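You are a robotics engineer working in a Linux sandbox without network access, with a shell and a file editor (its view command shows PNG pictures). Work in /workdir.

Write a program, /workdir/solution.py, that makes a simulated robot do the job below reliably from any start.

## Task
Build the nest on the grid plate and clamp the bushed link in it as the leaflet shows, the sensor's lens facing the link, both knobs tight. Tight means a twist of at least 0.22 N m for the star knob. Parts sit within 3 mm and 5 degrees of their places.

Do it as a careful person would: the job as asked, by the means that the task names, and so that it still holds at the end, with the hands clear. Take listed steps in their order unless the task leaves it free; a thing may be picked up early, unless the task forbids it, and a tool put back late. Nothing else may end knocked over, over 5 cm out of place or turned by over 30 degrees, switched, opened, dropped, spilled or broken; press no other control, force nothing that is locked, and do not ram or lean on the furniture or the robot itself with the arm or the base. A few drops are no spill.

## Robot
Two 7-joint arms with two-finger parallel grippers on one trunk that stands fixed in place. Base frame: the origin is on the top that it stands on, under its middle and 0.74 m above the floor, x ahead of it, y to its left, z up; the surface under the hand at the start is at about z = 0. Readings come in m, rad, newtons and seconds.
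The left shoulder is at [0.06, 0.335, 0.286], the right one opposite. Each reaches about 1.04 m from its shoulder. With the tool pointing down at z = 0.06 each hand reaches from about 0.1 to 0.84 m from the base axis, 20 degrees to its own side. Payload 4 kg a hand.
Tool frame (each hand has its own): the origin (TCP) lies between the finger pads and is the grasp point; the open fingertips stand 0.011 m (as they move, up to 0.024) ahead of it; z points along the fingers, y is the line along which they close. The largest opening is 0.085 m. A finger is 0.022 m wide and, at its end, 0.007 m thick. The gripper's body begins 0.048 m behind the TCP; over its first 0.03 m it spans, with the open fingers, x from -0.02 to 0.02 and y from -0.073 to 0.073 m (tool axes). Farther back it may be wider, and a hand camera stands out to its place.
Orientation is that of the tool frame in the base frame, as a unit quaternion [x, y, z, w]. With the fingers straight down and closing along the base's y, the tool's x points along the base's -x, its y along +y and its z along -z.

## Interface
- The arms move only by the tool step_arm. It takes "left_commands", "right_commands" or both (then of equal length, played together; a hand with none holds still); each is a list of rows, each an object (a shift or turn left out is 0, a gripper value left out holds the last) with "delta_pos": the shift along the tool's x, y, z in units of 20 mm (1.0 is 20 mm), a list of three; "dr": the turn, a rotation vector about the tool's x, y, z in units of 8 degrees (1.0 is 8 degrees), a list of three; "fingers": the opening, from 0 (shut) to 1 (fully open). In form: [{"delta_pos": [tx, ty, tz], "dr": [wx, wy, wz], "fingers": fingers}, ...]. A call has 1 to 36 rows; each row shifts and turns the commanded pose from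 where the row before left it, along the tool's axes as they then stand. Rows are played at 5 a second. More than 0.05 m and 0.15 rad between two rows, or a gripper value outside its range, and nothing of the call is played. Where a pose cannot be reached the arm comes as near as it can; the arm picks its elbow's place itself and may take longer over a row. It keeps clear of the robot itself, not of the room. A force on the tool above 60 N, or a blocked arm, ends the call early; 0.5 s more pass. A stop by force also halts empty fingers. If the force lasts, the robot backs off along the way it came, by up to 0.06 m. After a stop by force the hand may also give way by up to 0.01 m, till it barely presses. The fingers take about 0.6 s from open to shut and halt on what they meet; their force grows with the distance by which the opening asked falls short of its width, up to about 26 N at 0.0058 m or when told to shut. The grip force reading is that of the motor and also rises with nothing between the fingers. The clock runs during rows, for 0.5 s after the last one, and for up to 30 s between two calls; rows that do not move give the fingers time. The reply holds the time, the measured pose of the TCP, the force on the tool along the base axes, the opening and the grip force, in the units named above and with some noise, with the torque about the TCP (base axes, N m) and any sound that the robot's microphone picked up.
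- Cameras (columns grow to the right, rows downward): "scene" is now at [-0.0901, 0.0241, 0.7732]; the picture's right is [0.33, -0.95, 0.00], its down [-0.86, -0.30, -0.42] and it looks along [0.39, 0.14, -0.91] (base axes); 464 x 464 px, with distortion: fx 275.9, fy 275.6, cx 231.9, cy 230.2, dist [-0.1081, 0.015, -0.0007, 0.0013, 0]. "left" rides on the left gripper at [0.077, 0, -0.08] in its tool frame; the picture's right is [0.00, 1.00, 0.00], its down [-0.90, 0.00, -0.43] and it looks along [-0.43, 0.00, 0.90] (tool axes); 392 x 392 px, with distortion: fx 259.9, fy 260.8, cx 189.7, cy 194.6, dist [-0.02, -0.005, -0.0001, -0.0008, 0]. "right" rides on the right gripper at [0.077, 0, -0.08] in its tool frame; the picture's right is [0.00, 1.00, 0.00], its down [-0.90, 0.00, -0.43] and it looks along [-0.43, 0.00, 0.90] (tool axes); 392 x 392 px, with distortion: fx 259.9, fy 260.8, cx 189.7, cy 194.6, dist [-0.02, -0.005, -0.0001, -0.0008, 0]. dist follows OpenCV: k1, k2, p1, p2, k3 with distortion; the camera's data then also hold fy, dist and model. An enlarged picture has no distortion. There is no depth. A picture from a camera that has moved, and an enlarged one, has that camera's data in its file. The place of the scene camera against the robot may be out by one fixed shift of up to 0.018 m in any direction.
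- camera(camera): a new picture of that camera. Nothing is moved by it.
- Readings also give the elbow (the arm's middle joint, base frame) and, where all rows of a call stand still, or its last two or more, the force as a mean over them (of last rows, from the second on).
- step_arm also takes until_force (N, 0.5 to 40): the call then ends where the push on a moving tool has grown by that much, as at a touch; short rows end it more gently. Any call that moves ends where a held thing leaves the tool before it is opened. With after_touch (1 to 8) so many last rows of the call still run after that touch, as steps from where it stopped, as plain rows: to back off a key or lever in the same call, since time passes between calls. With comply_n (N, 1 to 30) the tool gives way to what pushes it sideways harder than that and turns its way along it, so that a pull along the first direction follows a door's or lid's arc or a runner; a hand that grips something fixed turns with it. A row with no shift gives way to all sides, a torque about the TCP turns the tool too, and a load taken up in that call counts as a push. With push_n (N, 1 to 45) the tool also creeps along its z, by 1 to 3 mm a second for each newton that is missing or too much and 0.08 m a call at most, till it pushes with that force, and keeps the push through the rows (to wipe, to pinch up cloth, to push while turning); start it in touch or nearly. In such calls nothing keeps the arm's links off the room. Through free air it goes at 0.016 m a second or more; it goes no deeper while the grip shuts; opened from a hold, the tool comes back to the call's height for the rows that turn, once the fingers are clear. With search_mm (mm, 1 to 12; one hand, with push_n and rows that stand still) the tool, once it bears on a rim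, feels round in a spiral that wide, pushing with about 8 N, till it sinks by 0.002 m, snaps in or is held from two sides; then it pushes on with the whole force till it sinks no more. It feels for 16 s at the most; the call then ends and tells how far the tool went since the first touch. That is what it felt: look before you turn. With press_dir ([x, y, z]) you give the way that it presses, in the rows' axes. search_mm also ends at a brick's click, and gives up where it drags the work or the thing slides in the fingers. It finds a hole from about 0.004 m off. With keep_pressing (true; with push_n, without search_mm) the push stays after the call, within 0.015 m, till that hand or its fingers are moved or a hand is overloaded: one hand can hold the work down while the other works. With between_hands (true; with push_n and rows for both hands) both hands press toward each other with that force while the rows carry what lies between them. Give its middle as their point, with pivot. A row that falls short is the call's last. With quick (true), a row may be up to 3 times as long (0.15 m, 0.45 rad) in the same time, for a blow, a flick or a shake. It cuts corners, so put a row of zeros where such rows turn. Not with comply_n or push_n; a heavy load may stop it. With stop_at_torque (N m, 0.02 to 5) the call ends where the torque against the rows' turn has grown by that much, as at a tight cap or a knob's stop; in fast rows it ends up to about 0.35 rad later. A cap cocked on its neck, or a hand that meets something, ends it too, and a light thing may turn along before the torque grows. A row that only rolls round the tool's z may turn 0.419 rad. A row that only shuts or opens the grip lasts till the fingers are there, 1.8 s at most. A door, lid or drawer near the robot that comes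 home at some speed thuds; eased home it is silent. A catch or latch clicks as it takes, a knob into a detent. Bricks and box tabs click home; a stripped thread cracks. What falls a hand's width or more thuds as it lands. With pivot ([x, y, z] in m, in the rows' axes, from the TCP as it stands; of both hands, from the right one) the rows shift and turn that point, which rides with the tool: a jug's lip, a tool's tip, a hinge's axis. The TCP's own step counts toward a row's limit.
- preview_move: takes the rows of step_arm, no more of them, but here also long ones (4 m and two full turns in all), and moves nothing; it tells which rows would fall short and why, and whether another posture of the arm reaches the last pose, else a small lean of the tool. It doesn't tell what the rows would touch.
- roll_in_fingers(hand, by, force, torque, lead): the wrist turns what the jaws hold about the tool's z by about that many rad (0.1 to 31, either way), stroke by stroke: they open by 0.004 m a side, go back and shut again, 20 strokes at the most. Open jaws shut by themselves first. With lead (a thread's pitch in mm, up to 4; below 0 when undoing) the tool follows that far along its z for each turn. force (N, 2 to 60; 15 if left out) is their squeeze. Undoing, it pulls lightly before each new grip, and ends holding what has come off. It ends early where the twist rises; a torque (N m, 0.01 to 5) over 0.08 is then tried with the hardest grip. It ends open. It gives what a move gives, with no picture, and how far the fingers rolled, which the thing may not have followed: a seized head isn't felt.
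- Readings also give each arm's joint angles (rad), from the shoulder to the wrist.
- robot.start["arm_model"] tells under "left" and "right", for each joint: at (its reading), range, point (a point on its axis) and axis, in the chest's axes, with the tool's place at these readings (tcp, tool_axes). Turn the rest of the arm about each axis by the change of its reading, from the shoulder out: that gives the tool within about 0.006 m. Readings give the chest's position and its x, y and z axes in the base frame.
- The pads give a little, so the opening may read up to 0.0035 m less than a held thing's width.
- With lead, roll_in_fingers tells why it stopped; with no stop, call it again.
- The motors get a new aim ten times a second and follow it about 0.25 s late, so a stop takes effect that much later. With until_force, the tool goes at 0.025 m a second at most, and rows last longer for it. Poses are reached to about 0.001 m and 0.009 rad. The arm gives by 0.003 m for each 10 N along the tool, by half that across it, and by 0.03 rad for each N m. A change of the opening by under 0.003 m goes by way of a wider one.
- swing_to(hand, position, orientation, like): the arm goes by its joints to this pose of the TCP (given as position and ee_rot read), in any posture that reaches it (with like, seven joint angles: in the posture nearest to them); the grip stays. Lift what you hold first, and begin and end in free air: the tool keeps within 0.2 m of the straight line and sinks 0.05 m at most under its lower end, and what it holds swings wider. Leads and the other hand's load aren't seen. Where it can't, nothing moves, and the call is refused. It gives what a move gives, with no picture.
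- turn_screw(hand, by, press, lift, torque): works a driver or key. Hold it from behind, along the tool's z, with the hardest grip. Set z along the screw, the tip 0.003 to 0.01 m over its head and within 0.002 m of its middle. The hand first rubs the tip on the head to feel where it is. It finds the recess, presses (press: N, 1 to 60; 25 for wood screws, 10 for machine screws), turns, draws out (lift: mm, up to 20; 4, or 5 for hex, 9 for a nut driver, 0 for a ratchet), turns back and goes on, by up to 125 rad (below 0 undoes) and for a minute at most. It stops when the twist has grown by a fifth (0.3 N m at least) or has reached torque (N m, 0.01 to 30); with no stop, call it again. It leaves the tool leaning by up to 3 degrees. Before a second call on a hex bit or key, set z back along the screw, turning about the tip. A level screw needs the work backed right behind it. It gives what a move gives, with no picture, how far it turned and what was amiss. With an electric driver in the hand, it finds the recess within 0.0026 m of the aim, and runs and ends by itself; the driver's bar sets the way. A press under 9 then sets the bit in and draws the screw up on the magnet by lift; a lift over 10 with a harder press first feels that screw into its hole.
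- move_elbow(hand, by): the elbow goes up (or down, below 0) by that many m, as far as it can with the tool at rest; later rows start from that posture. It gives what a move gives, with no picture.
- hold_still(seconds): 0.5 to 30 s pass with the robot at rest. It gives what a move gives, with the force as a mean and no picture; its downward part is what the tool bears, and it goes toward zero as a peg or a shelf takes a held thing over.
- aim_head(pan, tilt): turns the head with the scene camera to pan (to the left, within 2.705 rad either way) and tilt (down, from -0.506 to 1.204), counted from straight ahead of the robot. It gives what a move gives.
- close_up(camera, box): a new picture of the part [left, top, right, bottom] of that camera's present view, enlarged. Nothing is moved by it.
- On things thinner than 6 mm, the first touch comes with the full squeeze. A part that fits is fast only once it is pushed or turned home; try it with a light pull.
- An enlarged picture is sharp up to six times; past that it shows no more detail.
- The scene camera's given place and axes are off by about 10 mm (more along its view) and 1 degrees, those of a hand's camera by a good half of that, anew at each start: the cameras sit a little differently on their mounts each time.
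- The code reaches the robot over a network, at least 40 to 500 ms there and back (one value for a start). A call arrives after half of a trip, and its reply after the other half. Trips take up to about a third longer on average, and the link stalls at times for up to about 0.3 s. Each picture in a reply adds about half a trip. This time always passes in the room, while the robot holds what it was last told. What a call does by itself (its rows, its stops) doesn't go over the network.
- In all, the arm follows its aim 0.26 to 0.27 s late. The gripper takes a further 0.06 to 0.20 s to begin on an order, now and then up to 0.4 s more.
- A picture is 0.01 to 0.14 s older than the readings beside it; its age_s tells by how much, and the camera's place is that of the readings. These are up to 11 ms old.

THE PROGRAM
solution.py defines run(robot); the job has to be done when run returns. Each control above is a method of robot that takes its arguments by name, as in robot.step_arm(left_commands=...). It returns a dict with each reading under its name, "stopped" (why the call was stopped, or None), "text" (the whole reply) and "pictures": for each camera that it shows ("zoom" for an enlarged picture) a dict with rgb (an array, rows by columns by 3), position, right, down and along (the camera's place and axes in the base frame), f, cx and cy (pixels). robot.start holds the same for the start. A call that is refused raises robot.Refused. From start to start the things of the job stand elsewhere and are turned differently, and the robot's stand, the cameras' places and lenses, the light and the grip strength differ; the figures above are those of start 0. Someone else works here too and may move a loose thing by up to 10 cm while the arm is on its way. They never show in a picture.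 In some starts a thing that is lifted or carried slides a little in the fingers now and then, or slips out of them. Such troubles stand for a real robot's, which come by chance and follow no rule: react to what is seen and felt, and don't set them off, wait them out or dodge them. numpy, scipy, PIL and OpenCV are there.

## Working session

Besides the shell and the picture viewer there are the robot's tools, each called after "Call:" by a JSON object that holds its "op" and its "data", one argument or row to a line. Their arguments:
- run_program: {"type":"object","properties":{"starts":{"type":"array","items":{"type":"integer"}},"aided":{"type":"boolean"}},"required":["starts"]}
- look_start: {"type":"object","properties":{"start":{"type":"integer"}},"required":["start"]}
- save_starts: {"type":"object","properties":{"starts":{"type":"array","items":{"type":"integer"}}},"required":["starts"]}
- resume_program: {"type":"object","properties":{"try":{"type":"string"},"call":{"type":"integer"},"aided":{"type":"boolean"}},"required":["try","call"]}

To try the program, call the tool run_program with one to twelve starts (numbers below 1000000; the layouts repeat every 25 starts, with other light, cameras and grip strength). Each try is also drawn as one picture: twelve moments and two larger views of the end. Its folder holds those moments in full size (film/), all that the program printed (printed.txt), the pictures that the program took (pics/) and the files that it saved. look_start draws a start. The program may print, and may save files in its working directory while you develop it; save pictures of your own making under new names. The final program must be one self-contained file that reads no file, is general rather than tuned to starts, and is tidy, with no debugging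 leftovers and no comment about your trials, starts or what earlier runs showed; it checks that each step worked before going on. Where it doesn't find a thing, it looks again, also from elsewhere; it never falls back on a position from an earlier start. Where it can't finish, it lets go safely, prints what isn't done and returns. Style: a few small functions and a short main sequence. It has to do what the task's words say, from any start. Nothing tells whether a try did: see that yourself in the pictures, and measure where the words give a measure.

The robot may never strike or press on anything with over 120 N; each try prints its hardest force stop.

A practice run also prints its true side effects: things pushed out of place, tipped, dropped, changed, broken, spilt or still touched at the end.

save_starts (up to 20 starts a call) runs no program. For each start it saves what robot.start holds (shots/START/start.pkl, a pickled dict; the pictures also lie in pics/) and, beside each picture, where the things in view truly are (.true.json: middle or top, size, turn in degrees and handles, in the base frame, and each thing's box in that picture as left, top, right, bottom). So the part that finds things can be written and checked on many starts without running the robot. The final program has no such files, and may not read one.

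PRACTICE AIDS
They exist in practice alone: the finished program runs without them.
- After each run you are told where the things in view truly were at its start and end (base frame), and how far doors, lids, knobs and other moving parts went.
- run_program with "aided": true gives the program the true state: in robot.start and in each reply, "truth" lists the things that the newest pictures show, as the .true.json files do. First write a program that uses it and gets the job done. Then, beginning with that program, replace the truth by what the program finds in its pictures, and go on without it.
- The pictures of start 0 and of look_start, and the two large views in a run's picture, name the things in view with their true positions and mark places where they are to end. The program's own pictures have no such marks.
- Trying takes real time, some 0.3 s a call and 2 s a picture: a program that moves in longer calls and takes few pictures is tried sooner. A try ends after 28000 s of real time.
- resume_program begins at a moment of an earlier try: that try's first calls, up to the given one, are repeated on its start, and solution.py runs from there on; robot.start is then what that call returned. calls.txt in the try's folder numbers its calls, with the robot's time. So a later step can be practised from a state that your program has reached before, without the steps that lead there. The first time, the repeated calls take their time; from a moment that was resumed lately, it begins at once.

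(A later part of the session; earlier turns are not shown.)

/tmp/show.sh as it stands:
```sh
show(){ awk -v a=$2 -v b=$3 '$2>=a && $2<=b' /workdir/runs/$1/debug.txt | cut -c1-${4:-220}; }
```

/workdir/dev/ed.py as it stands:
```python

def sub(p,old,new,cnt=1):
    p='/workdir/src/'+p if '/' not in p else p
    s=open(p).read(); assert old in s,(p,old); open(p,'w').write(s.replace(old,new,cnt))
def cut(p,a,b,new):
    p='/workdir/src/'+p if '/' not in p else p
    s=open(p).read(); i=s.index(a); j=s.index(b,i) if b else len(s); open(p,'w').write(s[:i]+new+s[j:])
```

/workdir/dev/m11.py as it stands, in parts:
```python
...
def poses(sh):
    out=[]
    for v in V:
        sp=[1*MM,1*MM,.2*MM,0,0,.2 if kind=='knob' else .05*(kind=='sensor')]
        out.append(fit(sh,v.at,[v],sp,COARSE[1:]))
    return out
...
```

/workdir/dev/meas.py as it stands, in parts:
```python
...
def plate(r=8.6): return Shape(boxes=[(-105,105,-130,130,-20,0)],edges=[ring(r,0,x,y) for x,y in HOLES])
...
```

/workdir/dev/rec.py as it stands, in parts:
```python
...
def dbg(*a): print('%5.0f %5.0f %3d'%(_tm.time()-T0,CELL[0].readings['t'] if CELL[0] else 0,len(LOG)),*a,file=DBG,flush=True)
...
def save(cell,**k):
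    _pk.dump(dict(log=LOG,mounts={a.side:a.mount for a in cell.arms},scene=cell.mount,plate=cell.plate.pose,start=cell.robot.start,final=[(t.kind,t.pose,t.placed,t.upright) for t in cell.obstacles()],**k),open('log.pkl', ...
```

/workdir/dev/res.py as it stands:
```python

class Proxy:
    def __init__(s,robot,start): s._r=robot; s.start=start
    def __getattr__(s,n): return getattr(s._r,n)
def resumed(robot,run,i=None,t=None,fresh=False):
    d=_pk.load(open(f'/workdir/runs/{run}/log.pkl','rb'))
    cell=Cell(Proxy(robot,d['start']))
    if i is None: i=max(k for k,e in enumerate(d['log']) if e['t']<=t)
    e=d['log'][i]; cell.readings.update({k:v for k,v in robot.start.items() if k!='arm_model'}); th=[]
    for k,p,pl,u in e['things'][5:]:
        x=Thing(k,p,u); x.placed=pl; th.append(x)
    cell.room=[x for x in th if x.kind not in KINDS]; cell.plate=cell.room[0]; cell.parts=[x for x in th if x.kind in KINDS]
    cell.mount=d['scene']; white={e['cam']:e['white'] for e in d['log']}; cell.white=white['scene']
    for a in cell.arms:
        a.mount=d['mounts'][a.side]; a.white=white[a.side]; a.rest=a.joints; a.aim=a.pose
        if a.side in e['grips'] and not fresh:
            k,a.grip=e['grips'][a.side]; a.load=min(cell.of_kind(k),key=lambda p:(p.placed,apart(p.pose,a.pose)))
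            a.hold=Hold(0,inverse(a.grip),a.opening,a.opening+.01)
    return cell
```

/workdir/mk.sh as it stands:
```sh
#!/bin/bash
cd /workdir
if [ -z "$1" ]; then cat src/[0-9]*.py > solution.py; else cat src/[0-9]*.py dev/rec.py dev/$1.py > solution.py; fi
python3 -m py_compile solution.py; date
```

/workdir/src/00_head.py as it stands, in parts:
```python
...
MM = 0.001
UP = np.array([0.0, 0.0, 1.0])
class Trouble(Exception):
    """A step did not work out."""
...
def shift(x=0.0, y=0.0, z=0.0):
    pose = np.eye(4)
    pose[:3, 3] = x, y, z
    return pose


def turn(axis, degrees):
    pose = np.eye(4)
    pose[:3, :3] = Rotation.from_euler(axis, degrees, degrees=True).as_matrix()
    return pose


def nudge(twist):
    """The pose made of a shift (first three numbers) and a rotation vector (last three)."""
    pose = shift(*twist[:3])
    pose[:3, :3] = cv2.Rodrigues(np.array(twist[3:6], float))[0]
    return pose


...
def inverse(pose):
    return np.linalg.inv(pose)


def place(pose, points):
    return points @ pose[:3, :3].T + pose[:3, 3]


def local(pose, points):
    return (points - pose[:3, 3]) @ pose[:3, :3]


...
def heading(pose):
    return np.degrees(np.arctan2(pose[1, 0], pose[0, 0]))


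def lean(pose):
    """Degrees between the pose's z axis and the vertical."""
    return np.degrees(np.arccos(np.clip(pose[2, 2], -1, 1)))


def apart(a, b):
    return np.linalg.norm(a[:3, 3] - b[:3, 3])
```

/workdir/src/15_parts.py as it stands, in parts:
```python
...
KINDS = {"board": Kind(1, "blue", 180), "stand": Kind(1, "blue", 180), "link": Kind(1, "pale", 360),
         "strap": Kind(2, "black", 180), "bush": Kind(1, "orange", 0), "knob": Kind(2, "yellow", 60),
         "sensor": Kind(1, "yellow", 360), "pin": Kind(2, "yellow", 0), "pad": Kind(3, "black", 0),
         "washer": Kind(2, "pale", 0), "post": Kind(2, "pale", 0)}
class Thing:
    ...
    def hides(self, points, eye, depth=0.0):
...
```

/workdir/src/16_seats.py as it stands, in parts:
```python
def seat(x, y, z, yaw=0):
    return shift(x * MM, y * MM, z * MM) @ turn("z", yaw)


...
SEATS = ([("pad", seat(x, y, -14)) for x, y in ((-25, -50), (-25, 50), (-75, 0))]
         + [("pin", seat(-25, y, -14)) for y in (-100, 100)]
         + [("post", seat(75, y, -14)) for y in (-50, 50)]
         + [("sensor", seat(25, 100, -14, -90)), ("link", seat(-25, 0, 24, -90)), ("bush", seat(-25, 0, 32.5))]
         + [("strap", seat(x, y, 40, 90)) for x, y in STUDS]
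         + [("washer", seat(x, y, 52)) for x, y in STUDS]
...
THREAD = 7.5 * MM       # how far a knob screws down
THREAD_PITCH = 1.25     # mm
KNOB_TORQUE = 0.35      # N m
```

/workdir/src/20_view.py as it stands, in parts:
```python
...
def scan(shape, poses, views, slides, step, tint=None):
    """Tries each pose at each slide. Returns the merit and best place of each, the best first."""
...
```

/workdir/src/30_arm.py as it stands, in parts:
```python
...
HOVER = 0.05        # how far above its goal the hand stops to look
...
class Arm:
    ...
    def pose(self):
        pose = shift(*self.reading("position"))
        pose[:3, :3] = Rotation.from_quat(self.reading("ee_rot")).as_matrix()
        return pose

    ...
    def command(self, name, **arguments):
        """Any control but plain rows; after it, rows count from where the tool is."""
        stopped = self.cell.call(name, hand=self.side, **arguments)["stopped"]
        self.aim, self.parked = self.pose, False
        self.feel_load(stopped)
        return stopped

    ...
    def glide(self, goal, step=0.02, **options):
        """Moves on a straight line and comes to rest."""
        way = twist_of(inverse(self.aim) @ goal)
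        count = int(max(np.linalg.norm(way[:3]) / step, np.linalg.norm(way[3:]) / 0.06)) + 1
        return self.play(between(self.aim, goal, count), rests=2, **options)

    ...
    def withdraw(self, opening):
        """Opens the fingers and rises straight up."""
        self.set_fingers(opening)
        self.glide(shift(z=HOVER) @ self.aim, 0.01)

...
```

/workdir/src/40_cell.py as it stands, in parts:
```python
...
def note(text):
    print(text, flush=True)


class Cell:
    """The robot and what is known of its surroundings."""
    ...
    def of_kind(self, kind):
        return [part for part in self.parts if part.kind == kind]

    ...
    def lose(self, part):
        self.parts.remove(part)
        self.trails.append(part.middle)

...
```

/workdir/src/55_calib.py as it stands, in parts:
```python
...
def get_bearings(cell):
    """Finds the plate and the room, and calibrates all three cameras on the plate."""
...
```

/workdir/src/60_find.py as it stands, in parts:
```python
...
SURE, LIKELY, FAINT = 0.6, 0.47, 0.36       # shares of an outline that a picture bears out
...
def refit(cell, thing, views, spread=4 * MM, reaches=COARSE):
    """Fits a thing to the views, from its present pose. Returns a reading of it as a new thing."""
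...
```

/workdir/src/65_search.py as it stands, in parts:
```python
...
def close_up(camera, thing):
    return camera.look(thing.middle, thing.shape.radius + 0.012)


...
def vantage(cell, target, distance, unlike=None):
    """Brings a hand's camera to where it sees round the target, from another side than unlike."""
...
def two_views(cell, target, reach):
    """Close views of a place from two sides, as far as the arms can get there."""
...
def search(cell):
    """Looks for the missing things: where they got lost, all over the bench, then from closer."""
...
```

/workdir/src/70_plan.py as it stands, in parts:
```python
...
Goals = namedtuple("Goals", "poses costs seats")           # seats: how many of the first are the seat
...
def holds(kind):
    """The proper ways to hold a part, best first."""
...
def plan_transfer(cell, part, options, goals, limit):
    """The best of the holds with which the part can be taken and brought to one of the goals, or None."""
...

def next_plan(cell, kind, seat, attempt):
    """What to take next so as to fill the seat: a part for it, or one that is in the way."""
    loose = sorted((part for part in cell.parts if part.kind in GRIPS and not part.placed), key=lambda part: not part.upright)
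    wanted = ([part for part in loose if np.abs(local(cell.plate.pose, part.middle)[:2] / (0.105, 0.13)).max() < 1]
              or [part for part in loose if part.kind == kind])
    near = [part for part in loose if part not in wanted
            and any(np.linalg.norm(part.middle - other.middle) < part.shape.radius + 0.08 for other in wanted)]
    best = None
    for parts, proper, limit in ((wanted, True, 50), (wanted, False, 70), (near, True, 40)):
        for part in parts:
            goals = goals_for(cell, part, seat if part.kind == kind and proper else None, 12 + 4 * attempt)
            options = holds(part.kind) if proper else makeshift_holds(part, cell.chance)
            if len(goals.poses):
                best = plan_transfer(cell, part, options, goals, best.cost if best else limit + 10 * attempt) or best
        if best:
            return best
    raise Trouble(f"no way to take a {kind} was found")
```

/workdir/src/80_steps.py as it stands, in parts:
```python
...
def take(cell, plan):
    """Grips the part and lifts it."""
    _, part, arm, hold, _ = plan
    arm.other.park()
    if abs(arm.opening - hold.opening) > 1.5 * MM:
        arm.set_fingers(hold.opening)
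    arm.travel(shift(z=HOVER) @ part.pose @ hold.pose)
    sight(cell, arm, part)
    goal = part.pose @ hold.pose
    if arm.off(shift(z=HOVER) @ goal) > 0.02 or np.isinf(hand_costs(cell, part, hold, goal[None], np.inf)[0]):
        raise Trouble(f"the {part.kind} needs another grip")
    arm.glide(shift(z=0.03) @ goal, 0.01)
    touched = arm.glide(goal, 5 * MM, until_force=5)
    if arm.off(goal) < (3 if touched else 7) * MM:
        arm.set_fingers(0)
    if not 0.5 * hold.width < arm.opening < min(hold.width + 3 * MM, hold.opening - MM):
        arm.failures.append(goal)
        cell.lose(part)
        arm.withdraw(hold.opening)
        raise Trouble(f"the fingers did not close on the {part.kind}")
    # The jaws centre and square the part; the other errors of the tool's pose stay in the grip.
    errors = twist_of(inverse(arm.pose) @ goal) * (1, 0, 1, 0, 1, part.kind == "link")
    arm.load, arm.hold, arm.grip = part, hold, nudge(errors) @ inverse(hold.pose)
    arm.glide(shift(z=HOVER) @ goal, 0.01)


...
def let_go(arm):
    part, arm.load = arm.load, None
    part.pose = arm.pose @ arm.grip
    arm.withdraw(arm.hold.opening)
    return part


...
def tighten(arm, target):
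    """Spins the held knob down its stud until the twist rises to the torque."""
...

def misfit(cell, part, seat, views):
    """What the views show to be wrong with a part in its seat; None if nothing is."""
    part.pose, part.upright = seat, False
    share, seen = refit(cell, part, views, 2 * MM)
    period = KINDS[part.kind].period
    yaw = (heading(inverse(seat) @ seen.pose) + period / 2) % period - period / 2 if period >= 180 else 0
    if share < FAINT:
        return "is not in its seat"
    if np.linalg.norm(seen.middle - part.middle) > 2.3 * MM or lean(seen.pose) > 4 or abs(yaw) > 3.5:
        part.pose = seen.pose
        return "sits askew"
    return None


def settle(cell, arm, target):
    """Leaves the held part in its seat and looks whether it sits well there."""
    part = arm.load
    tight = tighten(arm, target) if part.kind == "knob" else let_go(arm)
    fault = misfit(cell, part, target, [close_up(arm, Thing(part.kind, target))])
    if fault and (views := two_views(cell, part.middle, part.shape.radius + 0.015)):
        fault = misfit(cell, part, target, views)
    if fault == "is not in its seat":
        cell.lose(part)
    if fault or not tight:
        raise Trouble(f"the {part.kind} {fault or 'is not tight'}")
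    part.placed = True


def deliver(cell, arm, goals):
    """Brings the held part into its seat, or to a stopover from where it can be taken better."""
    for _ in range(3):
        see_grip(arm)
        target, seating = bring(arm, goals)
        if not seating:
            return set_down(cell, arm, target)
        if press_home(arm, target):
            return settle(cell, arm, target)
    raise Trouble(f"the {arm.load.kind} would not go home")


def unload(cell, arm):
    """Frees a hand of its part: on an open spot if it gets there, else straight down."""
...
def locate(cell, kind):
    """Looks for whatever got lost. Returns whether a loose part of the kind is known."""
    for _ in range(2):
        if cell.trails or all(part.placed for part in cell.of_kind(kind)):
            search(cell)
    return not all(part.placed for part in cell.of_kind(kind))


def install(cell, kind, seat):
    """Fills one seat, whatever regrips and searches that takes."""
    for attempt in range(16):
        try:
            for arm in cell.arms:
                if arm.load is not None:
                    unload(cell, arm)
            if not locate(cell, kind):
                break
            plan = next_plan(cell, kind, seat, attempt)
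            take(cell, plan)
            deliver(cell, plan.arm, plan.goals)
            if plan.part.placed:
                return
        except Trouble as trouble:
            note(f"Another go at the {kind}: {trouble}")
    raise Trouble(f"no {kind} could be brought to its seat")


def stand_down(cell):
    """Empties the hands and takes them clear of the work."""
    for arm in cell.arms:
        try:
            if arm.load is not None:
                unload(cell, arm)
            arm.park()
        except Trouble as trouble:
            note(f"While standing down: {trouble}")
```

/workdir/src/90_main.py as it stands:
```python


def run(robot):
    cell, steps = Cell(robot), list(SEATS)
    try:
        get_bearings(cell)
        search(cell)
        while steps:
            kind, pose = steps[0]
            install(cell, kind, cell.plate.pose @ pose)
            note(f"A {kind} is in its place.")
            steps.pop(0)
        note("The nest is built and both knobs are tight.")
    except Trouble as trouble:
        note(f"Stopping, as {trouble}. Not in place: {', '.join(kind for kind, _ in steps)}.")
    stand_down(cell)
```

```bash
cd /workdir && cat src/20_view.py
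```

```text
# ---------------------------------------------------------------- pictures

class View:
    """A picture with its camera; mount is the correction of the camera's given pose."""

    def __init__(self, picture, mount=None):
        self.rgb = picture["rgb"].astype(np.float32)
        self.tone = np.sqrt(self.rgb + 8)
        self.given = shift(*picture["position"])
        axes = np.stack([picture[name] for name in ("right", "down", "along")], 1)
        self.given[:3, :3] = Rotation.from_matrix(axes).as_matrix()
        self.pose = self.given if mount is None else self.given @ mount
        self.focal = np.array([picture["f"], picture.get("fy", picture["f"])])
        self.centre = np.array([picture["cx"], picture["cy"]]) - 0.5
        self.dist = np.array(picture.get("dist", np.zeros(5)), float)
        self.white = np.full(3, 170.0)      # how the plate looks to this camera
        self.hand = []                      # the fingers,
        self.limbs = np.zeros((0, 4))       # the arms
        self.things = []                    # and the things that may be in the way
        self.maps = {}

    @property
    def eye(self):
        return self.pose[:3, 3]

    def project(self, points, pose=None):
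        seen = local(self.pose if pose is None else pose, points)
        x, y = np.moveaxis(np.clip(seen[..., :2] / np.maximum(seen[..., 2:], 1e-3), -1.6, 1.6), -1, 0)
        k1, k2, p1, p2, k3 = self.dist
        r2 = x * x + y * y
        gain = 1 + r2 * (k1 + r2 * (k2 + r2 * k3))
        bent = np.stack([x * gain + 2 * p1 * x * y + p2 * (r2 + 2 * x * x),
                         y * gain + p1 * (r2 + 2 * y * y) + 2 * p2 * x * y], -1)
        return bent * self.focal + self.centre

    def scale(self, point):
        """Pixels per metre at a point."""
        return self.focal[0] / max(local(self.pose, point)[2], 0.02)

    def inside(self, pixels, margin=2):
        return (pixels.min(-1) >= margin) & (pixels.max(-1) < len(self.rgb) - 1 - margin)

    def sees(self, points, margin=0.0):
        """Which points are in the picture, with the margin between their line of sight and all else."""
        depths = np.maximum(local(self.pose, points)[:, 2], 0.02)
        seen = self.inside(self.project(points), 2 + margin * self.focal[0] / depths)
        for thing in self.hand + self.things:
            if seen.any():
                seen[seen] = ~thing.hides(points[seen], self.eye, -margin * (thing.kind != "slab"))
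        rays, balls = points[seen] - self.eye, self.limbs[:, :3] - self.eye
        lengths = np.linalg.norm(rays, axis=1, keepdims=True)
        along = rays / lengths @ balls.T
        hit = np.sum(balls ** 2, 1) - along ** 2 < (self.limbs[:, 3] + margin) ** 2
        seen[seen] = ~(hit & (along > 0) & (along < lengths)).any(1)
        return seen

    def edge_maps(self, tolerance):
        """For eight directions, how clearly (0 to 255) an edge lies across each within the tolerance (pixels)."""
        grade = round(2 * np.log2(max(tolerance, 0.7)))
        if grade not in self.maps:
            tolerance = 2 ** (grade / 2)
            blur = max(0.25 * tolerance, 0.6)
            tone = cv2.GaussianBlur(self.tone, (0, 0), blur)
            dy, dx = np.gradient(tone, axis=(0, 1))
            xx, yy, xy = (dx * dx).sum(-1), (dy * dy).sum(-1), (dx * dy).sum(-1)
            steps = 2.5 * np.hypot(blur, 0.8) * np.sqrt(xx + yy)
            strength, angle = steps ** 2 / (steps ** 2 + (1.5 * EDGE) ** 2), 0.5 * np.arctan2(2 * xy, xx - yy)
            disc = cv2.getStructuringElement(cv2.MORPH_ELLIPSE, (2 * int(0.8 * tolerance) + 1,) * 2)
            maps = [np.float32(strength * np.cos(angle - k * np.pi / 8) ** 8) for k in range(8)]
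            maps = [cv2.GaussianBlur(cv2.dilate(m, disc), (0, 0), 0.5 * tolerance) for m in maps]
            self.maps[grade] = np.uint8(255 * np.array(maps) + 0.5)
        return self.maps[grade]

    @cached_property
    def tints(self):
        """How much each pixel looks like each paint; black and pale are judged against the ground."""
        reach = 0.045 * self.scale(self.eye + self.pose[:3, 2] * self.eye[2] / max(-self.pose[2, 2], 0.5))
        small = cv2.resize(self.rgb.astype(np.uint8), (64, 64), interpolation=cv2.INTER_AREA)
        ground = cv2.resize(cv2.medianBlur(small, 2 * int(np.clip(reach * 64 / len(self.rgb), 3, 24)) + 1), self.rgb.shape[:2])
        light = np.log((cv2.GaussianBlur(self.rgb, (0, 0), 0.8) + 6) / (self.white + 6))
        red, green, blue = np.moveaxis(light, -1, 0)
        above = np.moveaxis(light - np.log((ground + 6.0) / (self.white + 6)), -1, 0)
        orange = ramp(red - green, 0.18, 0.36) * ramp((red - green) / np.maximum(green - blue, 0.05), 0.5, 0.8)
        tints = {"orange": orange, "yellow": ramp(green - blue, 0.35, 0.6) * (1 - orange),
                 "blue": ramp(blue - red, 0.3, 0.55)}
        plain = 1 - np.maximum.reduce(list(tints.values()))
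        tints["black"] = ramp(-above[1], 0.3, 1.0) * plain
        tints["pale"] = plain * ramp(above[1], -0.7, -0.4) * np.maximum.reduce([
            ramp(above[1], 0.12, 0.3), 0.5 * ramp(-above[1], 0.15, 0.35),
            ramp(above[0] + above[2] - 2 * above[1], 0.06, 0.14)])
        return {name: tint.astype(np.float32) for name, tint in tints.items()}

    def steps_across(self, pixels, normals, reach):
        """Offsets along the normals, and how strongly the colour changes at each."""
        offsets = np.arange(-np.ceil(reach) - 1, np.ceil(reach) + 1.1, 0.5)
        lines = pixels[:, None] + offsets[:, None] * normals[:, None]
        along = normals[:, None, ::-1] * (1, -1)
        tones = sum(sample(self.tone, lines + k * along) for k in (-1.5, 0, 1.5)) / 3
        return offsets[2:-2], np.linalg.norm(tones[:, 4:] - tones[:, :-4], axis=-1)


def sample(image, pixels):
    """The image's values at pixel places of any array shape."""
    flat = pixels.reshape(-1, 2).astype(np.float32)
    padded = np.resize(flat, (len(flat) // 1024 + 1, 1024, 2))
    values = cv2.remap(image, padded, None, cv2.INTER_LINEAR, borderMode=cv2.BORDER_REPLICATE)
    return values.reshape(-1, *image.shape[2:])[:len(flat)].reshape(pixels.shape[:-1] + image.shape[2:])


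# ---------------------------------------------------------------- fitting outlines

EDGE = 0.6      # the step of tone that counts as a clear edge


def seen_outline(view, shape, pose):
    """The outline's points in the shape's frame, their pixels and their normals."""
    edges = shape.outline(local(pose, view.eye))
    edges = edges[view.sees(place(pose, edges[:, :3]))]
    pixels = view.project(place(pose, edges[:, :3]))
    along = unit(view.project(place(pose, edges[:, :3] + 1e-4 * edges[:, 3:])) - pixels)
    return edges[:, :3], pixels, along[:, ::-1] * (1, -1)


def match_edges(view, shape, pose, reach):
    """For each outline point: the point, its normal, where its edge lies along that, a weight."""
    points, pixels, normals = seen_outline(view, shape, pose)
    if not len(points):
        return points, normals, np.zeros(0), np.zeros(0)
    reach = max(reach * view.scale(place(pose, shape.middle)), 1.5)
    offsets, steps = view.steps_across(pixels, normals, reach + 1)
    left, mid, right = steps[:, :-2], steps[:, 1:-1], steps[:, 2:]
    merit = (mid >= left) * (mid > right) * mid / (mid + 2 * EDGE) * np.exp(-(offsets[1:-1] / reach) ** 2)
    rows, best = np.arange(len(points)), merit.argmax(1)
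    left, mid, right = left[rows, best], mid[rows, best], right[rows, best]
    offset = offsets[1:-1][best] + 0.25 * np.clip((right - left) / (2 * mid - left - right + 1e-6), -1, 1)
    weight = (merit[rows, best] > 0) * mid ** 2 / (mid ** 2 + EDGE ** 2)
    return points, normals, np.sum(pixels * normals, 1) + offset, weight


def adjust(shape, views, poses_of, spreads, reaches):
    """Finds the numbers for which the shape's outline lies on the edges in all the views.

    poses_of(numbers) gives the shape's pose and the cameras' poses; spreads tell how far each
    number may stray from zero. Returns the numbers and the share of the outline that is met.
    """
    spreads = np.array(spreads, float)
    scaled, free = np.zeros(len(spreads)), np.flatnonzero(spreads)
    for reach in reaches:
        pose, cameras = poses_of(scaled * spreads)
        for view, camera in zip(views, cameras):
            view.pose = camera
        matches = [match_edges(view, shape, pose, reach) for view in views]
        weights = np.concatenate([match[3] for match in matches])
        if len(weights) < 12:
            return scaled * spreads, 0.0
        noise = np.concatenate([np.full(len(match[3]), max(0.4 * reach * view.scale(pose[:3, 3]), 0.6))
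                                for view, match in zip(views, matches)])

        def misses(numbers):
            pose, cameras = poses_of(numbers * spreads)
            return np.concatenate([np.sum(view.project(place(pose, points), camera) * normals, 1) - goal
                                   for view, camera, (points, normals, goal, _) in zip(views, cameras, matches)]) / noise

        miss = misses(scaled)
        slopes = np.stack([misses(scaled + 1e-3 * np.eye(len(scaled))[i]) - miss for i in free], 1) / 1e-3
        step = np.zeros(len(free))
        for _ in range(5):
            trust = 0.25 * weights / (1 + (miss + slopes @ step) ** 2)
            step = -np.linalg.solve(slopes.T @ (slopes * trust[:, None]) + np.eye(len(free)),
                                    slopes.T @ (trust * miss) + scaled[free])
        scaled[free] += step
    return scaled * spreads, float(np.mean(weights * np.exp(-(miss + slopes @ step) ** 2 / 4)))


COARSE = np.array([4, 3, 2, 1.4, 1, 0.7, 0.5, 0.5]) * MM
WIDE, FINE = np.r_[7 * MM, 5.5 * MM, COARSE], COARSE[3:]


def fit(shape, pose, views, spreads, reaches=COARSE, axes=None):
    """Fits a pose. Spreads (m, rad) hold along the base's or the given axes, about the middle."""
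    pivot = shift(*place(pose, shape.middle))
    if axes is not None:
        pivot[:3, :3] = axes[:3, :3]
    rest, cameras = inverse(pivot) @ pose, [view.pose for view in views]
    moved = lambda numbers: pivot @ nudge(numbers) @ rest
    numbers, share = adjust(shape, views, lambda numbers: (moved(numbers), cameras), spreads, reaches)
    return moved(numbers), share


def scan(shape, poses, views, slides, step, tint=None):
    """Tries each pose at each slide. Returns the merit and best place of each, the best first."""
    middle = place(poses[0], shape.middle)
    moves = [np.round(view.project(middle + slides) - view.project(middle)).astype(int) for view in views]
    rim, maps, found = max(np.abs(move).max() for move in moves) + 1, [], []
    for view in views:
        edges = view.edge_maps(0.7 * step * view.scale(middle))
        paint = np.uint8(255 * view.tints[tint]) if tint else 0 * edges[0]
        maps.append(np.pad(np.concatenate([edges, [paint]]), ((0, 0), (rim, rim), (rim, rim))))
    for pose in poses:
        merit, total = np.zeros(len(slides)), 5
        for view, layers, move in zip(views, maps, moves):
            _, pixels, normals = seen_outline(view, shape, pose)
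            keep = slice(None, None, len(pixels) // 64 + 1)
            pixels, core = pixels[keep], view.project(place(pose, shape.core[:20]))
            layer = np.round(np.arctan2(*normals[keep].T[::-1]) * 8 / np.pi).astype(int) % 8
            u, v = np.clip(np.vstack([pixels, core]).round().astype(int), 0, len(view.rgb) - 1).T + rim
            spots = np.ravel_multi_index((np.r_[layer, np.full(len(core), 8)], v, u), layers.shape)
            weights = np.r_[np.ones(len(pixels)), np.full(len(core), 0.4 * len(pixels) / len(core))].astype(np.float32)
            merit += weights @ layers.ravel()[spots[:, None] + move @ (1, layers.shape[2])]
            total += len(pixels)
        found.append((merit.max() / total / 255, shift(*slides[merit.argmax()]) @ pose))
    return sorted(found, key=lambda pair: -pair[0])


def lattice(half, step, rise=0.0):
    """Shifts in all directions on the level, and up to the rise."""
    ticks = step * np.arange(-round(half / step), round(half / step) + 1)
    return np.stack(np.meshgrid(ticks, ticks, np.arange(0, rise + 1e-9, step), indexing="ij"), -1).reshape(-1, 3)


def level(spread, yaw_spread):
    """Spreads for a thing that stands on a known level."""
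    return [spread, spread, 0, 0, 0, yaw_spread]
```

```bash
cd /workdir && cp -r src /tmp/src_020 && python3 - <<'EOF'
exec(open('/workdir/dev/ed.py').read())
cut('80_steps.py','def misfit(','def deliver(','''def misfit(cell, part, seat, views):
    """What the views show to be wrong with a part in its seat; None if nothing is."""
    part.pose, part.upright, period = seat, False, KINDS[part.kind].period
    middle, reading = part.middle, refit(cell, part, views, 2 * MM)
    if reading.share < SURE and period >= 180:
        spins = [seat @ turn("z", yaw) for yaw in range(-90, 90, 2)]
        part.pose = scan(part.shape, spins, views, np.zeros((1, 3)), 2 * MM, KINDS[part.kind].tint)[0][1]
        reading = max(reading, refit(cell, part, views, 2 * MM), key=lambda reading: reading.share)
    share, seen = reading
    yaw = (heading(inverse(seat) @ seen.pose) + period / 2) % period - period / 2 if period >= 180 else 0
    askew = np.linalg.norm(seen.middle - middle) > 2.3 * MM or lean(seen.pose) > 4 or abs(yaw) > 3.5
    part.pose = seen.pose if askew else seat
    return "is not in its seat" if share < FAINT else "sits askew" if askew else None


def check_seat(cell, part, seat, views):
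    """Marks the part as placed if it sits well. What seems wrong gets a second look from two sides."""
    fault = misfit(cell, part, seat, views)
    if fault and (views := two_views(cell, part.middle, part.shape.radius + 0.015)):
        fault = misfit(cell, part, seat, views)
    if fault == "is not in its seat":
        cell.lose(part)
    part.placed = not fault
    if fault:
        raise Trouble(f"the {part.kind} {fault}")


def settle(cell, arm, target):
    """Leaves the held part in its seat and looks whether it sits well there."""
    part = arm.load
    tight = tighten(arm, target) if part.kind == "knob" else let_go(arm)
    check_seat(cell, part, target, [close_up(arm, Thing(part.kind, target))])
    if not tight:
        part.placed = False
        raise Trouble("the knob is not tight")


def review(cell):
    """Before clamping, looks whether the parts that can turn in their seats still point the right way."""
    for part in cell.of_kind("sensor") + cell.of_kind("strap"):
        stack = lying_on(cell, part)
        if all(other.kind != "knob" for other in stack) and (arm := vantage(cell, part.middle, 0.2)):
            try:
                check_seat(cell, part, part.pose, [close_up(arm, part)])
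            finally:
                for other in stack:
                    other.placed &= part.placed


''')
cut('80_steps.py','def install(','def stand_down(','''def open_seats(cell):
    """The seats that are still to be filled, in their order."""
    return [(kind, pose) for kind, pose in SEATS
            if not any(part.placed and apart(part.pose, cell.plate.pose @ pose) < MM for part in cell.of_kind(kind))]


def install(cell, kind, pose):
    """Fills one seat, whatever regrips and searches that takes, unless an earlier one falls open."""
    for attempt in range(16):
        try:
            for arm in cell.arms:
                if arm.load is not None:
                    unload(cell, arm)
            if open_seats(cell)[0][1] is not pose:
                return
            if not locate(cell, kind):
                break
            if kind == "knob":
                review(cell)
            plan = next_plan(cell, kind, cell.plate.pose @ pose, attempt)
            take(cell, plan)
            deliver(cell, plan.arm, plan.goals)
            if plan.part.placed:
                note(f"A {kind} is in its place.")
                return
        except Trouble as trouble:
            note(f"Another go at the {kind}: {trouble}")
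    raise Trouble(f"no {kind} could be brought to its seat")


''')
open('/workdir/src/90_main.py','w').write('''

def run(robot):
    cell = Cell(robot)
    try:
        get_bearings(cell)
        search(cell)
        for _ in range(2 * len(SEATS)):
            if seats := open_seats(cell):
                install(cell, *seats[0])
    except Trouble as trouble:
        note(f"Stopping, as {trouble}.")
    stand_down(cell)
    undone = ", ".join(kind for kind, _ in open_seats(cell))
    note(f"Not in place: {undone}." if undone else "The nest is built and both knobs are tight.")
''')
sub('70_plan.py','''def next_plan(''','''def lying_on(cell, part):
    """The parts whose middles lie over a part."""
    return [other for other in cell.parts
            if other.middle[2] > part.middle[2] and part.hides(other.middle[None], part.middle - 10 * UP)[0]]


def next_plan(''')
sub('70_plan.py','''    wanted = ([part for part in loose if np.abs(local(cell.plate.pose, part.middle)[:2] / (0.105, 0.13)).max() < 1]
              or [part for part in loose if part.kind == kind])
''','''    in_nest = [part for part in loose if np.abs(local(cell.plate.pose, part.middle)[:2] / (0.105, 0.13)).max() < 1]
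    wanted = ([part for part in in_nest if not any(other in in_nest for other in lying_on(cell, part))]
              or [part for part in loose if part.kind == kind])
''')
EOF
grep -n "def review" -A14 src/80_steps.py; grep -n "take\b\|NOTE\|misfit" runs/020_start46/debug.txt | grep -n "strap\|washer\|knob\|sensor" | cut -c1-150 | tail -30
```

```text
191:def review(cell):
192-    """Before clamping, looks whether the parts that can turn in their seats still point the right way."""
193-    for part in cell.of_kind("sensor") + cell.of_kind("strap"):
194-        stack = lying_on(cell, part)
195-        if all(other.kind != "knob" for other in stack) and (arm := vantage(cell, part.middle, 0.2)):
196-            try:
197-                check_seat(cell, part, part.pose, [close_up(arm, part)])
198-            finally:
199-                for other in stack:
200-                    other.placed &= part.placed
201-
202-
203-def deliver(cell, arm, goals):
204-    """Brings the held part into its seat, or to a stopover from where it can be taken better."""
205-    for _ in range(3):
25:346:  661   592 114 > take  plan sensor[307.9 319.   29.8] l0 h-95 left cost 3.6 hold 0.3 slant 30 w22 open 32
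26:380:  694   635 119 > misfit  sensor[355.3 250.2  47.9] l0 h-90  []
27:382:  694   635 119 NOTE A sensor is in its place.
34:451:  753   696 129 > take  plan strap[ 475.3 -167.8    6. ] l0 h172 left cost 1.8 hold 0.0 slant 0 w24 open 34
35:481:  787   733 134 > misfit  strap[354.2 200.1  77.9] l0 h-90  []
36:483:  787   733 134 NOTE A strap is in its place.
37:486:  787   733 134 > take  plan strap[ 384.4 -114.1    6. ] l0 h167 left cost 1.5 hold 0.0 slant 0 w24 open 34
38:513:  815   763 139 > misfit  strap[355.1 100.1  79.4] l0 h-90  []
39:515:  815   763 139 NOTE A strap is in its place.
40:518:  815   763 139 > take  plan washer[496.3 464.3  11. ] l0 h0 left cost 0.9 hold 0.0 slant 0 w26 open 36
41:548:  856   798 144 > misfit  washer[354.5 199.7  84. ] l0 h-90  []
42:550:  856   798 144 NOTE A washer is in its place.
43:553:  856   798 144 > take  plan washer[502.3 523.8  11. ] l0 h0 left cost 0.9 hold 0.0 slant 0 w26 open 36
44:582:  925   842 149 > misfit  washer[355.4 100.6  83.9] l0 h-16  []
45:584:  925   842 149 NOTE A washer is in its place.
46:587:  926   842 149 > take  plan knob[ 391.  -280.5   11. ] l0 h65 left cost 0.8 hold 0.0 slant 0 w35 open 45
47:624: 1110  1060 154 > misfit  knob[355.2 200.  103.5] l0 h165  []
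49:629: 1122  1075 156 > misfit  knob[353.8 200.2 103.1] l1 h-179  [, ]
50:631: 1122  1075 156 NOTE A knob is in its place.
51:634: 1122  1075 156 > take  plan knob[ 415.8 -341.9   11. ] l0 h30 right cost 1.2 hold 0.0 slant 0 w35 open 45
52:672: 1331  1291 161 > misfit  knob[355.3 100.  102.3] l0 h120  []
53:674: 1332  1291 161 NOTE A knob is in its place.
54:675: 1332  1291 161 NOTE The nest is built and both knobs are tight.
```

```bash
cd /workdir && grep -h "refit .* knob" runs/01[5-7]_*/debug.txt runs/020_*/debug.txt | awk '{ if ($0 ~ /10[0-9]\.[0-9]*\]|9[0-9]\.[0-9]*\]|10[0-9]\. *\]/) print }' | cut -c15-140; . /tmp/show.sh; show 020_start46 880 1080 250 | grep "roll_in\|misfit\|press_home\|step_arm"
```

```text
0     refit 0.77 knob[354.1 250.3 102.1] l1 h5 d [-0.8  0.3  0.8] dh 5.3
5     refit 0.44 knob[354.2 149.3 102.1] l3 h143 d [-0.7 -0.7  0.7] dh -6.9
6     refit 0.63 knob[286.5 207.5 103. ] l1 h83 d [ 0.  -1.   1.2] dh 7.9
1     refit 0.79 knob[214.8 138.  102.7] l1 h-9 d [-1.   0.2  1. ] dh 6.2
1     refit 0.36 knob[304.8 200.1 100.8] l1 h62 d [-0.2 -0.  -0.2] dh 2.5
3     refit 0.41 knob[304.4 200.5 100.4] l4 h67 d [-0.6  0.3 -0.6] dh 7.4
5     refit 0.37 knob[304.5 200.5 100.2] l4 h67 d [ 0.   0.  -0.1] dh -0.0
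6     refit 0.36 knob[304.5 200.6 100. ] l5 h68 d [ 0.1  0.1 -0.4] dh 0.3
9     refit 0.36 knob[304.7 200.4 101.3] l1 h63 d [-0.3  0.3  0.2] dh 3.3
1     refit 0.39 knob[304.9 199.9 100.4] l1 h65 d [-0.1 -0.2 -0.7] dh 5.0
6     refit 0.80 knob[306.  100.2 102. ] l1 h5 d [1.  0.1 1. ] dh 4.6
3     refit 0.62 knob[354.8 299.4 102.1] l2 h57 d [ 0.2 -0.7  0.8] dh 11.8
8     refit 0.74 knob[355.9 200.1 102.4] l1 h66 d [1.2 0.1 1.1] dh 6.2
0     refit 0.76 knob[304.  199.9 102.8] l1 h38 d [-0.9 -0.1  1.2] dh 8.1
0     refit 0.61 knob[305.6  99.6 102.8] l3 h54 d [ 0.9 -0.4  1.2] dh 9.4
4     refit 0.71 knob[354.4 250.  101.8] l1 h12 d [-0.5 -0.1  0.4] dh 11.8
9     refit 0.66 knob[354.4 149.1 102.7] l1 h133 d [-0.4 -1.   1.4] dh 12.7
9     refit 0.75 knob[353.5 250.  102.7] l1 h126 d [-1.5  0.1  1.9] dh 5.8
1     refit 0.74 knob[354.9 249.8 100.7] l0 h126 d [-0.1 -0.1 -0.1] dh 5.8
6     refit 0.77 knob[353.8 149.7 102.7] l1 h63 d [-1.3 -0.2  1.9] dh 18.0
7     refit 0.78 knob[303.8 300.3 102.6] l1 h-102 d [-0.9  0.2  1.4] dh 17.7
4     refit 0.79 knob[304.  199.8 102.1] l1 h138 d [-0.7 -0.3  0.9] dh 18.1
8     refit 0.73 knob[304.2 200.5 102.4] l1 h-134 d [-0.8  0.5  1.4] dh 15.7
3     refit 0.66 knob[304.4  99.8 102.1] l3 h137 d [-0.8 -0.2  1.1] dh 2.4
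6     refit 0.86 knob[355.2 251.  102.2] l1 h63 d [0.4 0.8 0. ] dh 48.5
1     refit 0.79 knob[356.1 150.6 102.9] l1 h146 d [1.4 0.4 0.7] dh 25.7
8     refit 0.84 knob[304.4 250.1 102. ] l1 h28 d [-0.8 -0.1  0.4] dh 13.2
3     refit 0.76 knob[304.2 149.7 102.4] l1 h62 d [-0.9 -0.5  0.9] dh 17.2
1     refit 0.74 knob[354.1 249.9 100.3] l1 h174 d [-1.   0.2  0.4] dh 8.7
6     refit 0.74 knob[355.4 149.4 102.2] l1 h15 d [ 0.  -0.3  2.3] dh 15.1
5     refit 0.81 knob[354.1 250.5 102.3] l1 h45 d [-0.9  0.6  1.2] dh 15.2
0     refit 0.76 knob[354.9 149.1 102.1] l1 h109 d [-0.2 -0.8  1. ] dh 19.2
0     refit 0.80 knob[354.2 200.  102.2] l1 h155 d [-0.6 -0.1  1.1] dh 4.7
5     refit 0.80 knob[356.1 100.4 102.4] l1 h180 d [1.3 0.3 1.3] dh 14.6
2     refit 0.81 knob[304.  299.8 102.6] l1 h63 d [-1.3 -0.   1.1] dh 18.4
7     refit 0.82 knob[305.9 199.8 103. ] l1 h-29 d [ 0.6 -0.1  1.5] dh 16.2
5     refit 0.74 knob[304.2 300.2 102. ] l1 h75 d [-0.7  0.2  1.4] dh 15.3
0     refit 0.74 knob[305.3 199.3 103.5] l1 h60 d [ 0.4 -0.8  2.9] dh 14.6
2     refit 0.70 knob[304.9 200.4 101.6] l1 h59 d [0.  0.3 1. ] dh 14.4
8     refit 0.60 knob[304.4 199.3 103.7] l3 h3 d [-0.7 -0.8  2.4] dh 17.7
0     refit 0.73 knob[305.1 199.9 101.1] l1 h3 d [ 0.1 -0.2 -0.2] dh 17.6
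5     refit 0.82 knob[305.3  99.5 101.4] l2 h62 d [ 0.2 -0.6  0.1] dh 16.5
8     refit 0.78 knob[354.3 249.7 102.4] l1 h5 d [-1.  -0.2  1.2] dh -10.1
3     refit 0.78 knob[354.2 149.8 101.9] l1 h136 d [-1.  -0.1  0.7] dh 16.4
1     refit 0.73 knob[353.5 250.4 102. ] l2 h-49 d [-1.2  0.2  1.2] dh 11.4
7     refit 0.72 knob[353.8 150.  102. ] l2 h130 d [-0.8 -0.2  1.2] dh 9.6
3     refit 0.78 knob[285.9 208.4 101.8] l1 h47 d [-0.5 -0.2  0.8] dh 17.3
9     refit 0.78 knob[215.4 138.8 102.6] l2 h59 d [-0.3  1.   1.5] dh 14.1
4     refit 0.76 knob[353.8 200.2 103.1] l1 h-179 d [-1.4  0.2  2. ] dh -343.9
6     refit 0.74 knob[355.1 200.1 100.7] l0 h-179 d [-0.1  0.1 -0.4] dh -343.9
1     refit 0.71 knob[356.2  99.7 102.6] l1 h126 d [ 0.9 -0.3  1.5] dh 5.9
1     refit 0.76 knob[303.8 300.3 102.4] l1 h56 d [-1.2  0.3  1.3] dh 11.4
6     refit 0.75 knob[306.2 200.2 102.6] l1 h-20 d [1.2 0.2 1.6] dh 25.0
9     refit 0.81 knob[304.3 300.4 101.7] l1 h-15 d [-0.9  0.4  0.8] dh 15.2
5     refit 0.69 knob[306.  200.1 102.7] l1 h-0 d [0.9 0.1 1.8] dh 14.8
9     refit 0.83 knob[304.1 200.1 101.4] l1 h2 d [-1.  -0.1  0.6] dh 17.0
4     refit 0.80 knob[304.3 100.  101.4] l1 h92 d [-0.8 -0.2  0.6] dh 17.2
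 1008   942 153       #452 roll_in_fingers {'by': 20, 'force': 20, 'torque': 0.35, 'lead': 1.25} [354.5 199.9 127.7] F [0.0, 0.3, 0.3] open 50.7 None
 1054  1002 153       #453 roll_in_fingers {'by': 20, 'force': 20, 'torque': 0.35, 'lead': 1.25} [355.1 200.3 126.3] F [-0.3, 0.0, -0.4] open 50.7 None
 1107  1057 153       #454 roll_in_fingers {'by': 20, 'force': 20, 'torque': 0.35, 'lead': 1.25} [356.  200.1 124.5] F [-0.1, -0.5, -0.2] open 50.7 the twist at the wrist rose to the torque asked for
 1108  1058 153       #455 step_arm {} [356.  200.1 124.4] F [0.2, 0.3, -0.5] open 50.7 None
 1109  1060 153       #456 step_arm {} [354.3 200.5 175. ] F [-0.2, -0.1, 0.4] open 50.7 None
 1110  1060 154 > misfit  knob[355.2 200.  103.5] l0 h165  []
 1111  1060 154 < misfit sits askew
 1122  1075 156 > misfit  knob[353.8 200.2 103.1] l1 h-179  [, ]
```

```bash
cd /workdir && python3 - <<'EOF'
exec(open('/workdir/dev/ed.py').read())
cut('80_steps.py','def check_seat(','def deliver(','''def check_seat(cell, part, seat, view):
    """What is wrong with a part in its seat, if a second look from two sides bears it out."""
    fault = misfit(cell, part, seat, [view])
    if fault and (views := two_views(cell, part.middle, part.shape.radius + 0.015)):
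        fault = misfit(cell, part, seat, views)
    if fault == "is not in its seat":
        cell.lose(part)
    return fault


def settle(cell, arm, target):
    """Leaves the held part in its seat and looks whether it sits well there."""
    part = arm.load
    tight = tighten(arm, target) if part.kind == "knob" else let_go(arm)
    fault = check_seat(cell, part, target, close_up(arm, Thing(part.kind, target)))
    if fault or not tight:
        raise Trouble(f"the {part.kind} {fault or 'is not tight'}")
    part.placed = True


def review(cell):
    """Before clamping, looks whether the parts that can turn in their seats still point the right way."""
    for part in cell.of_kind("sensor") + cell.of_kind("strap"):
        stack = [part] + lying_on(cell, part)
        arm = all(other.kind != "knob" for other in stack) and vantage(cell, part.middle, 0.2)
        if arm and (fault := check_seat(cell, part, part.pose, close_up(arm, part))):
            for other in stack:
                other.placed = False
            raise Trouble(f"the {part.kind} {fault}")


''')
sub('80_steps.py','''    askew = np.linalg.norm(seen.middle - middle) > 2.3 * MM or lean(seen.pose) > 4 or abs(yaw) > 3.5
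''','''    play = (3.5 if part.kind == "knob" else 2.3) * MM
    askew = np.linalg.norm(seen.middle - middle) > play or lean(seen.pose) > 4 or abs(yaw) > 3.5
''')
sub('80_steps.py','''"""Grips the part and lifts it."""''','''"""Grips the part."""''')
sub('80_steps.py','''    arm.load, arm.hold, arm.grip = part, hold, nudge(errors) @ inverse(hold.pose)
    arm.glide(shift(z=HOVER) @ goal, 0.01)
''','''    arm.load, arm.hold, arm.grip = part, hold, nudge(errors) @ inverse(hold.pose)
''')
sub('80_steps.py','''    """Brings the held part into its seat, or to a stopover from where it can be taken better."""
''','''    """Brings the gripped part into its seat, or to a stopover from where it can be taken better."""
    part = arm.load
    if part.kind == "knob" and goals.seats and apart(part.pose, goals.poses[0]) < THREAD - MM:
        return settle(cell, arm, goals.poses[0])        # it is on its thread already
    arm.glide(shift(z=HOVER) @ part.pose @ arm.hold.pose, 0.01)
''')
sub('80_steps.py','''raise Trouble(f"the {arm.load.kind} would not go home")''','''raise Trouble(f"the {part.kind} would not go home")''')
EOF
cat > dev/x11.py <<'EOF'
exec(open('/workdir/dev/x6.py').read()) if False else None
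EOF
cat dev/x6.py dev/res.py > dev/x11.py; cat >> dev/x11.py <<'EOF'

_tg=tighten; _once=[True]
def tighten(arm,target):
    if _once[0]:
        _once[0]=False; knob,arm.load=arm.load,None
        arm.command("roll_in_fingers", by=20, force=20, torque=KNOB_TORQUE, lead=THREAD_PITCH)
        arm.withdraw(arm.opening); return False
    return _tg(arm,target)
def spoil(cell,kind,k,deg):
    part=[p for p in cell.of_kind(kind)][k]; seat=part.pose.copy(); part.placed=False
    plan=plan_transfer(cell,part,holds(kind),Goals(np.array([seat@turn('z',deg)]),np.zeros(1),1),50)
    take(cell,plan); arm=plan.arm
    arm.glide(seat@turn('z',deg)@inverse(arm.grip),.002); let_go(arm)
    part.pose=seat; part.placed=True
def run(robot):
    cell=resumed(robot,'020_start46',i=139,fresh=True)
    for p in cell.parts:
        if p.kind=='strap' and not p.placed: p.placed=True; p.pose=cell.plate.pose@SEATS[11][1]
    dbg([k for k,_ in open_seats(cell)])
    try:
        spoil(cell,'strap',0,9); spoil(cell,'strap',1,-20); spoil(cell,'sensor',0,35)
        for _ in range(2 * len(SEATS)):
            if seats := open_seats(cell):
                install(cell, *seats[0])
        stand_down(cell)
    finally: save(cell)
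EOF
./mk.sh x11; . /tmp/show.sh; show 020_start46 755 770 150; grep -n " 76[0-9]\.[0-9] s" runs/020_start46/calls.txt
```

```text
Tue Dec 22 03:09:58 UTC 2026
  807   755 138       #389 step_arm {} [353.9 100.3 131. ] F [-0.1, 0.3, -2.8] open 24.0 None
  811   759 138       #390 step_arm {'until_force': 6} [355.1 100.1 100.5] F [0.5, 0.4, -2.7] open 24.0 stopped in row 18 (left hand): the force on th
  811   759 138 < press_home True
  811   759 138 > settle  left 
  815   763 139 > misfit  strap[355.1 100.1  79.4] l0 h-90  []
  815   763 139     refit 0.91 strap[355.5 100.3  78.6] l0 h-90 d [0.2 0.3 0.5] dh 0.4
  815   763 139 NOTE A strap is in its place.
  815   763 139 > next_plan  washer  0
  815   763 139 < next_plan plan washer[496.3 464.3  11. ] l0 h0 left cost 0.9 hold 0.0 slant 0 w26 open 36
  815   763 139 > take  plan washer[496.3 464.3  11. ] l0 h0 left cost 0.9 hold 0.0 slant 0 w26 open 36
  816   764 139       #394 step_arm {} [354.9  99.9 150.2] F [-0.4, 0.3, 0.1] open 41.1 None
  818   768 139       #395 swing_to {} [496.3 464.4 117.5] F [0.6, 0.5, -0.2] open 35.9 None
  819   769 139       #396 swing_to {} [496.  464.3  83. ] F [0.6, 0.0, 0.5] open 35.9 None
  819   769 139   travel left [0.496 0.464 0.083] off 0.5 dt 4.4 
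  819   769 139 > sight  left washer[496.3 464.3  11. ] l0 h0
  820   769 140 study left [] []
  821   769 141     refit 0.93 washer[496.1 464.3  11. ] l0 h0 d [-0.3  0.   0. ] dh 0.0
390:390 760.5 s step_arm
391:391 762.6 s step_arm
392:392 762.7 s close_up
393:393 764.5 s step_arm
394:394 767.8 s swing_to
395:395 768.9 s swing_to
396:396 768.9 s camera
397:397 769.3 s close_up
```

Call:
{"op": "resume_program", "data": {
  "try": "020_start46",
  "call": 392,
  "aided": true
}}

```text
start 46: the program ran to its end; ended at 1639 s after 310 calls; force stops 0; side effects: none; picture: runs/021_start46/film.png
truly, at the start (base frame, m): rest pad middle [0.618, 0.501, 0.019], turned 161.0 degrees; rest pad middle [0.441, 0.379, 0.019], turned 142.0 degrees; rest pad middle [0.39, 0.644, 0.019], turned 33.0 degrees; part sensor middle [0.308, 0.319, 0.03], turned -94.0 degrees; locating pin middle [0.208, 0.376, 0.03], turned -66.0 degrees; locating pin middle [0.346, 0.593, 0.03], turned -70.0 degrees; heel post middle [0.121, 0.221, 0.027], turned 82.0 degrees; heel post middle [0.132, 0.338, 0.027], turned -69.0 degrees; alloy link middle [0.219, -0.15, 0.017], turned -66.0 degrees; orange bush middle [0.49, 0.249, 0.018], turned 161.0 degrees; clamp strap middle [0.475, -0.168, 0.006], turned 172.0 degrees; thick washer middle [0.502, 0.524, 0.011], turned -96.0 degrees; clamp strap middle [0.384, -0.115, 0.006], turned -13.0 degrees; thick washer middle [0.496, 0.464, 0.011], turned -96.0 degrees; star knob middle [0.415, -0.342, 0.011], turned 60.0 degrees; star knob middle [0.39, -0.281, 0.011], turned -86.0 degrees
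truly, at the end (base frame, m): rest pad middle [0.305, 0.1, 0.037], turned -153.0 degrees; rest pad middle [0.281, 0.15, 0.044], turned -90.0 degrees; rest pad middle [0.305, 0.2, 0.037], turned -13.0 degrees; part sensor middle [0.355, 0.25, 0.048], turned -90.0 degrees; locating pin middle [0.306, 0.251, 0.049], turned -82.0 degrees; locating pin middle [0.306, 0.051, 0.049], turned 108.0 degrees; heel post middle [0.405, 0.1, 0.045], turned 82.0 degrees; heel post middle [0.405, 0.2, 0.045], turned -99.0 degrees; alloy link middle [0.286, 0.152, 0.073], turned -90.0 degrees; orange bush middle [0.307, 0.152, 0.081], turned 146.0 degrees; clamp strap middle [0.355, 0.2, 0.078], turned -90.0 degrees; thick washer middle [0.355, 0.1, 0.087], turned 113.0 degrees; clamp strap middle [0.355, 0.1, 0.078], turned 90.0 degrees; thick washer middle [0.355, 0.2, 0.087], turned 157.0 degrees; star knob middle [0.355, 0.1, 0.101], turned 88.0 degrees; star knob middle [0.355, 0.2, 0.101], turned -55.0 degrees
866 Another go at the knob: the sensor sits askew
912 Another go at the knob: the strap sits askew
1022 Another go at the knob: the strap sits askew
1254 Another go at the knob: the knob sits askew
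```

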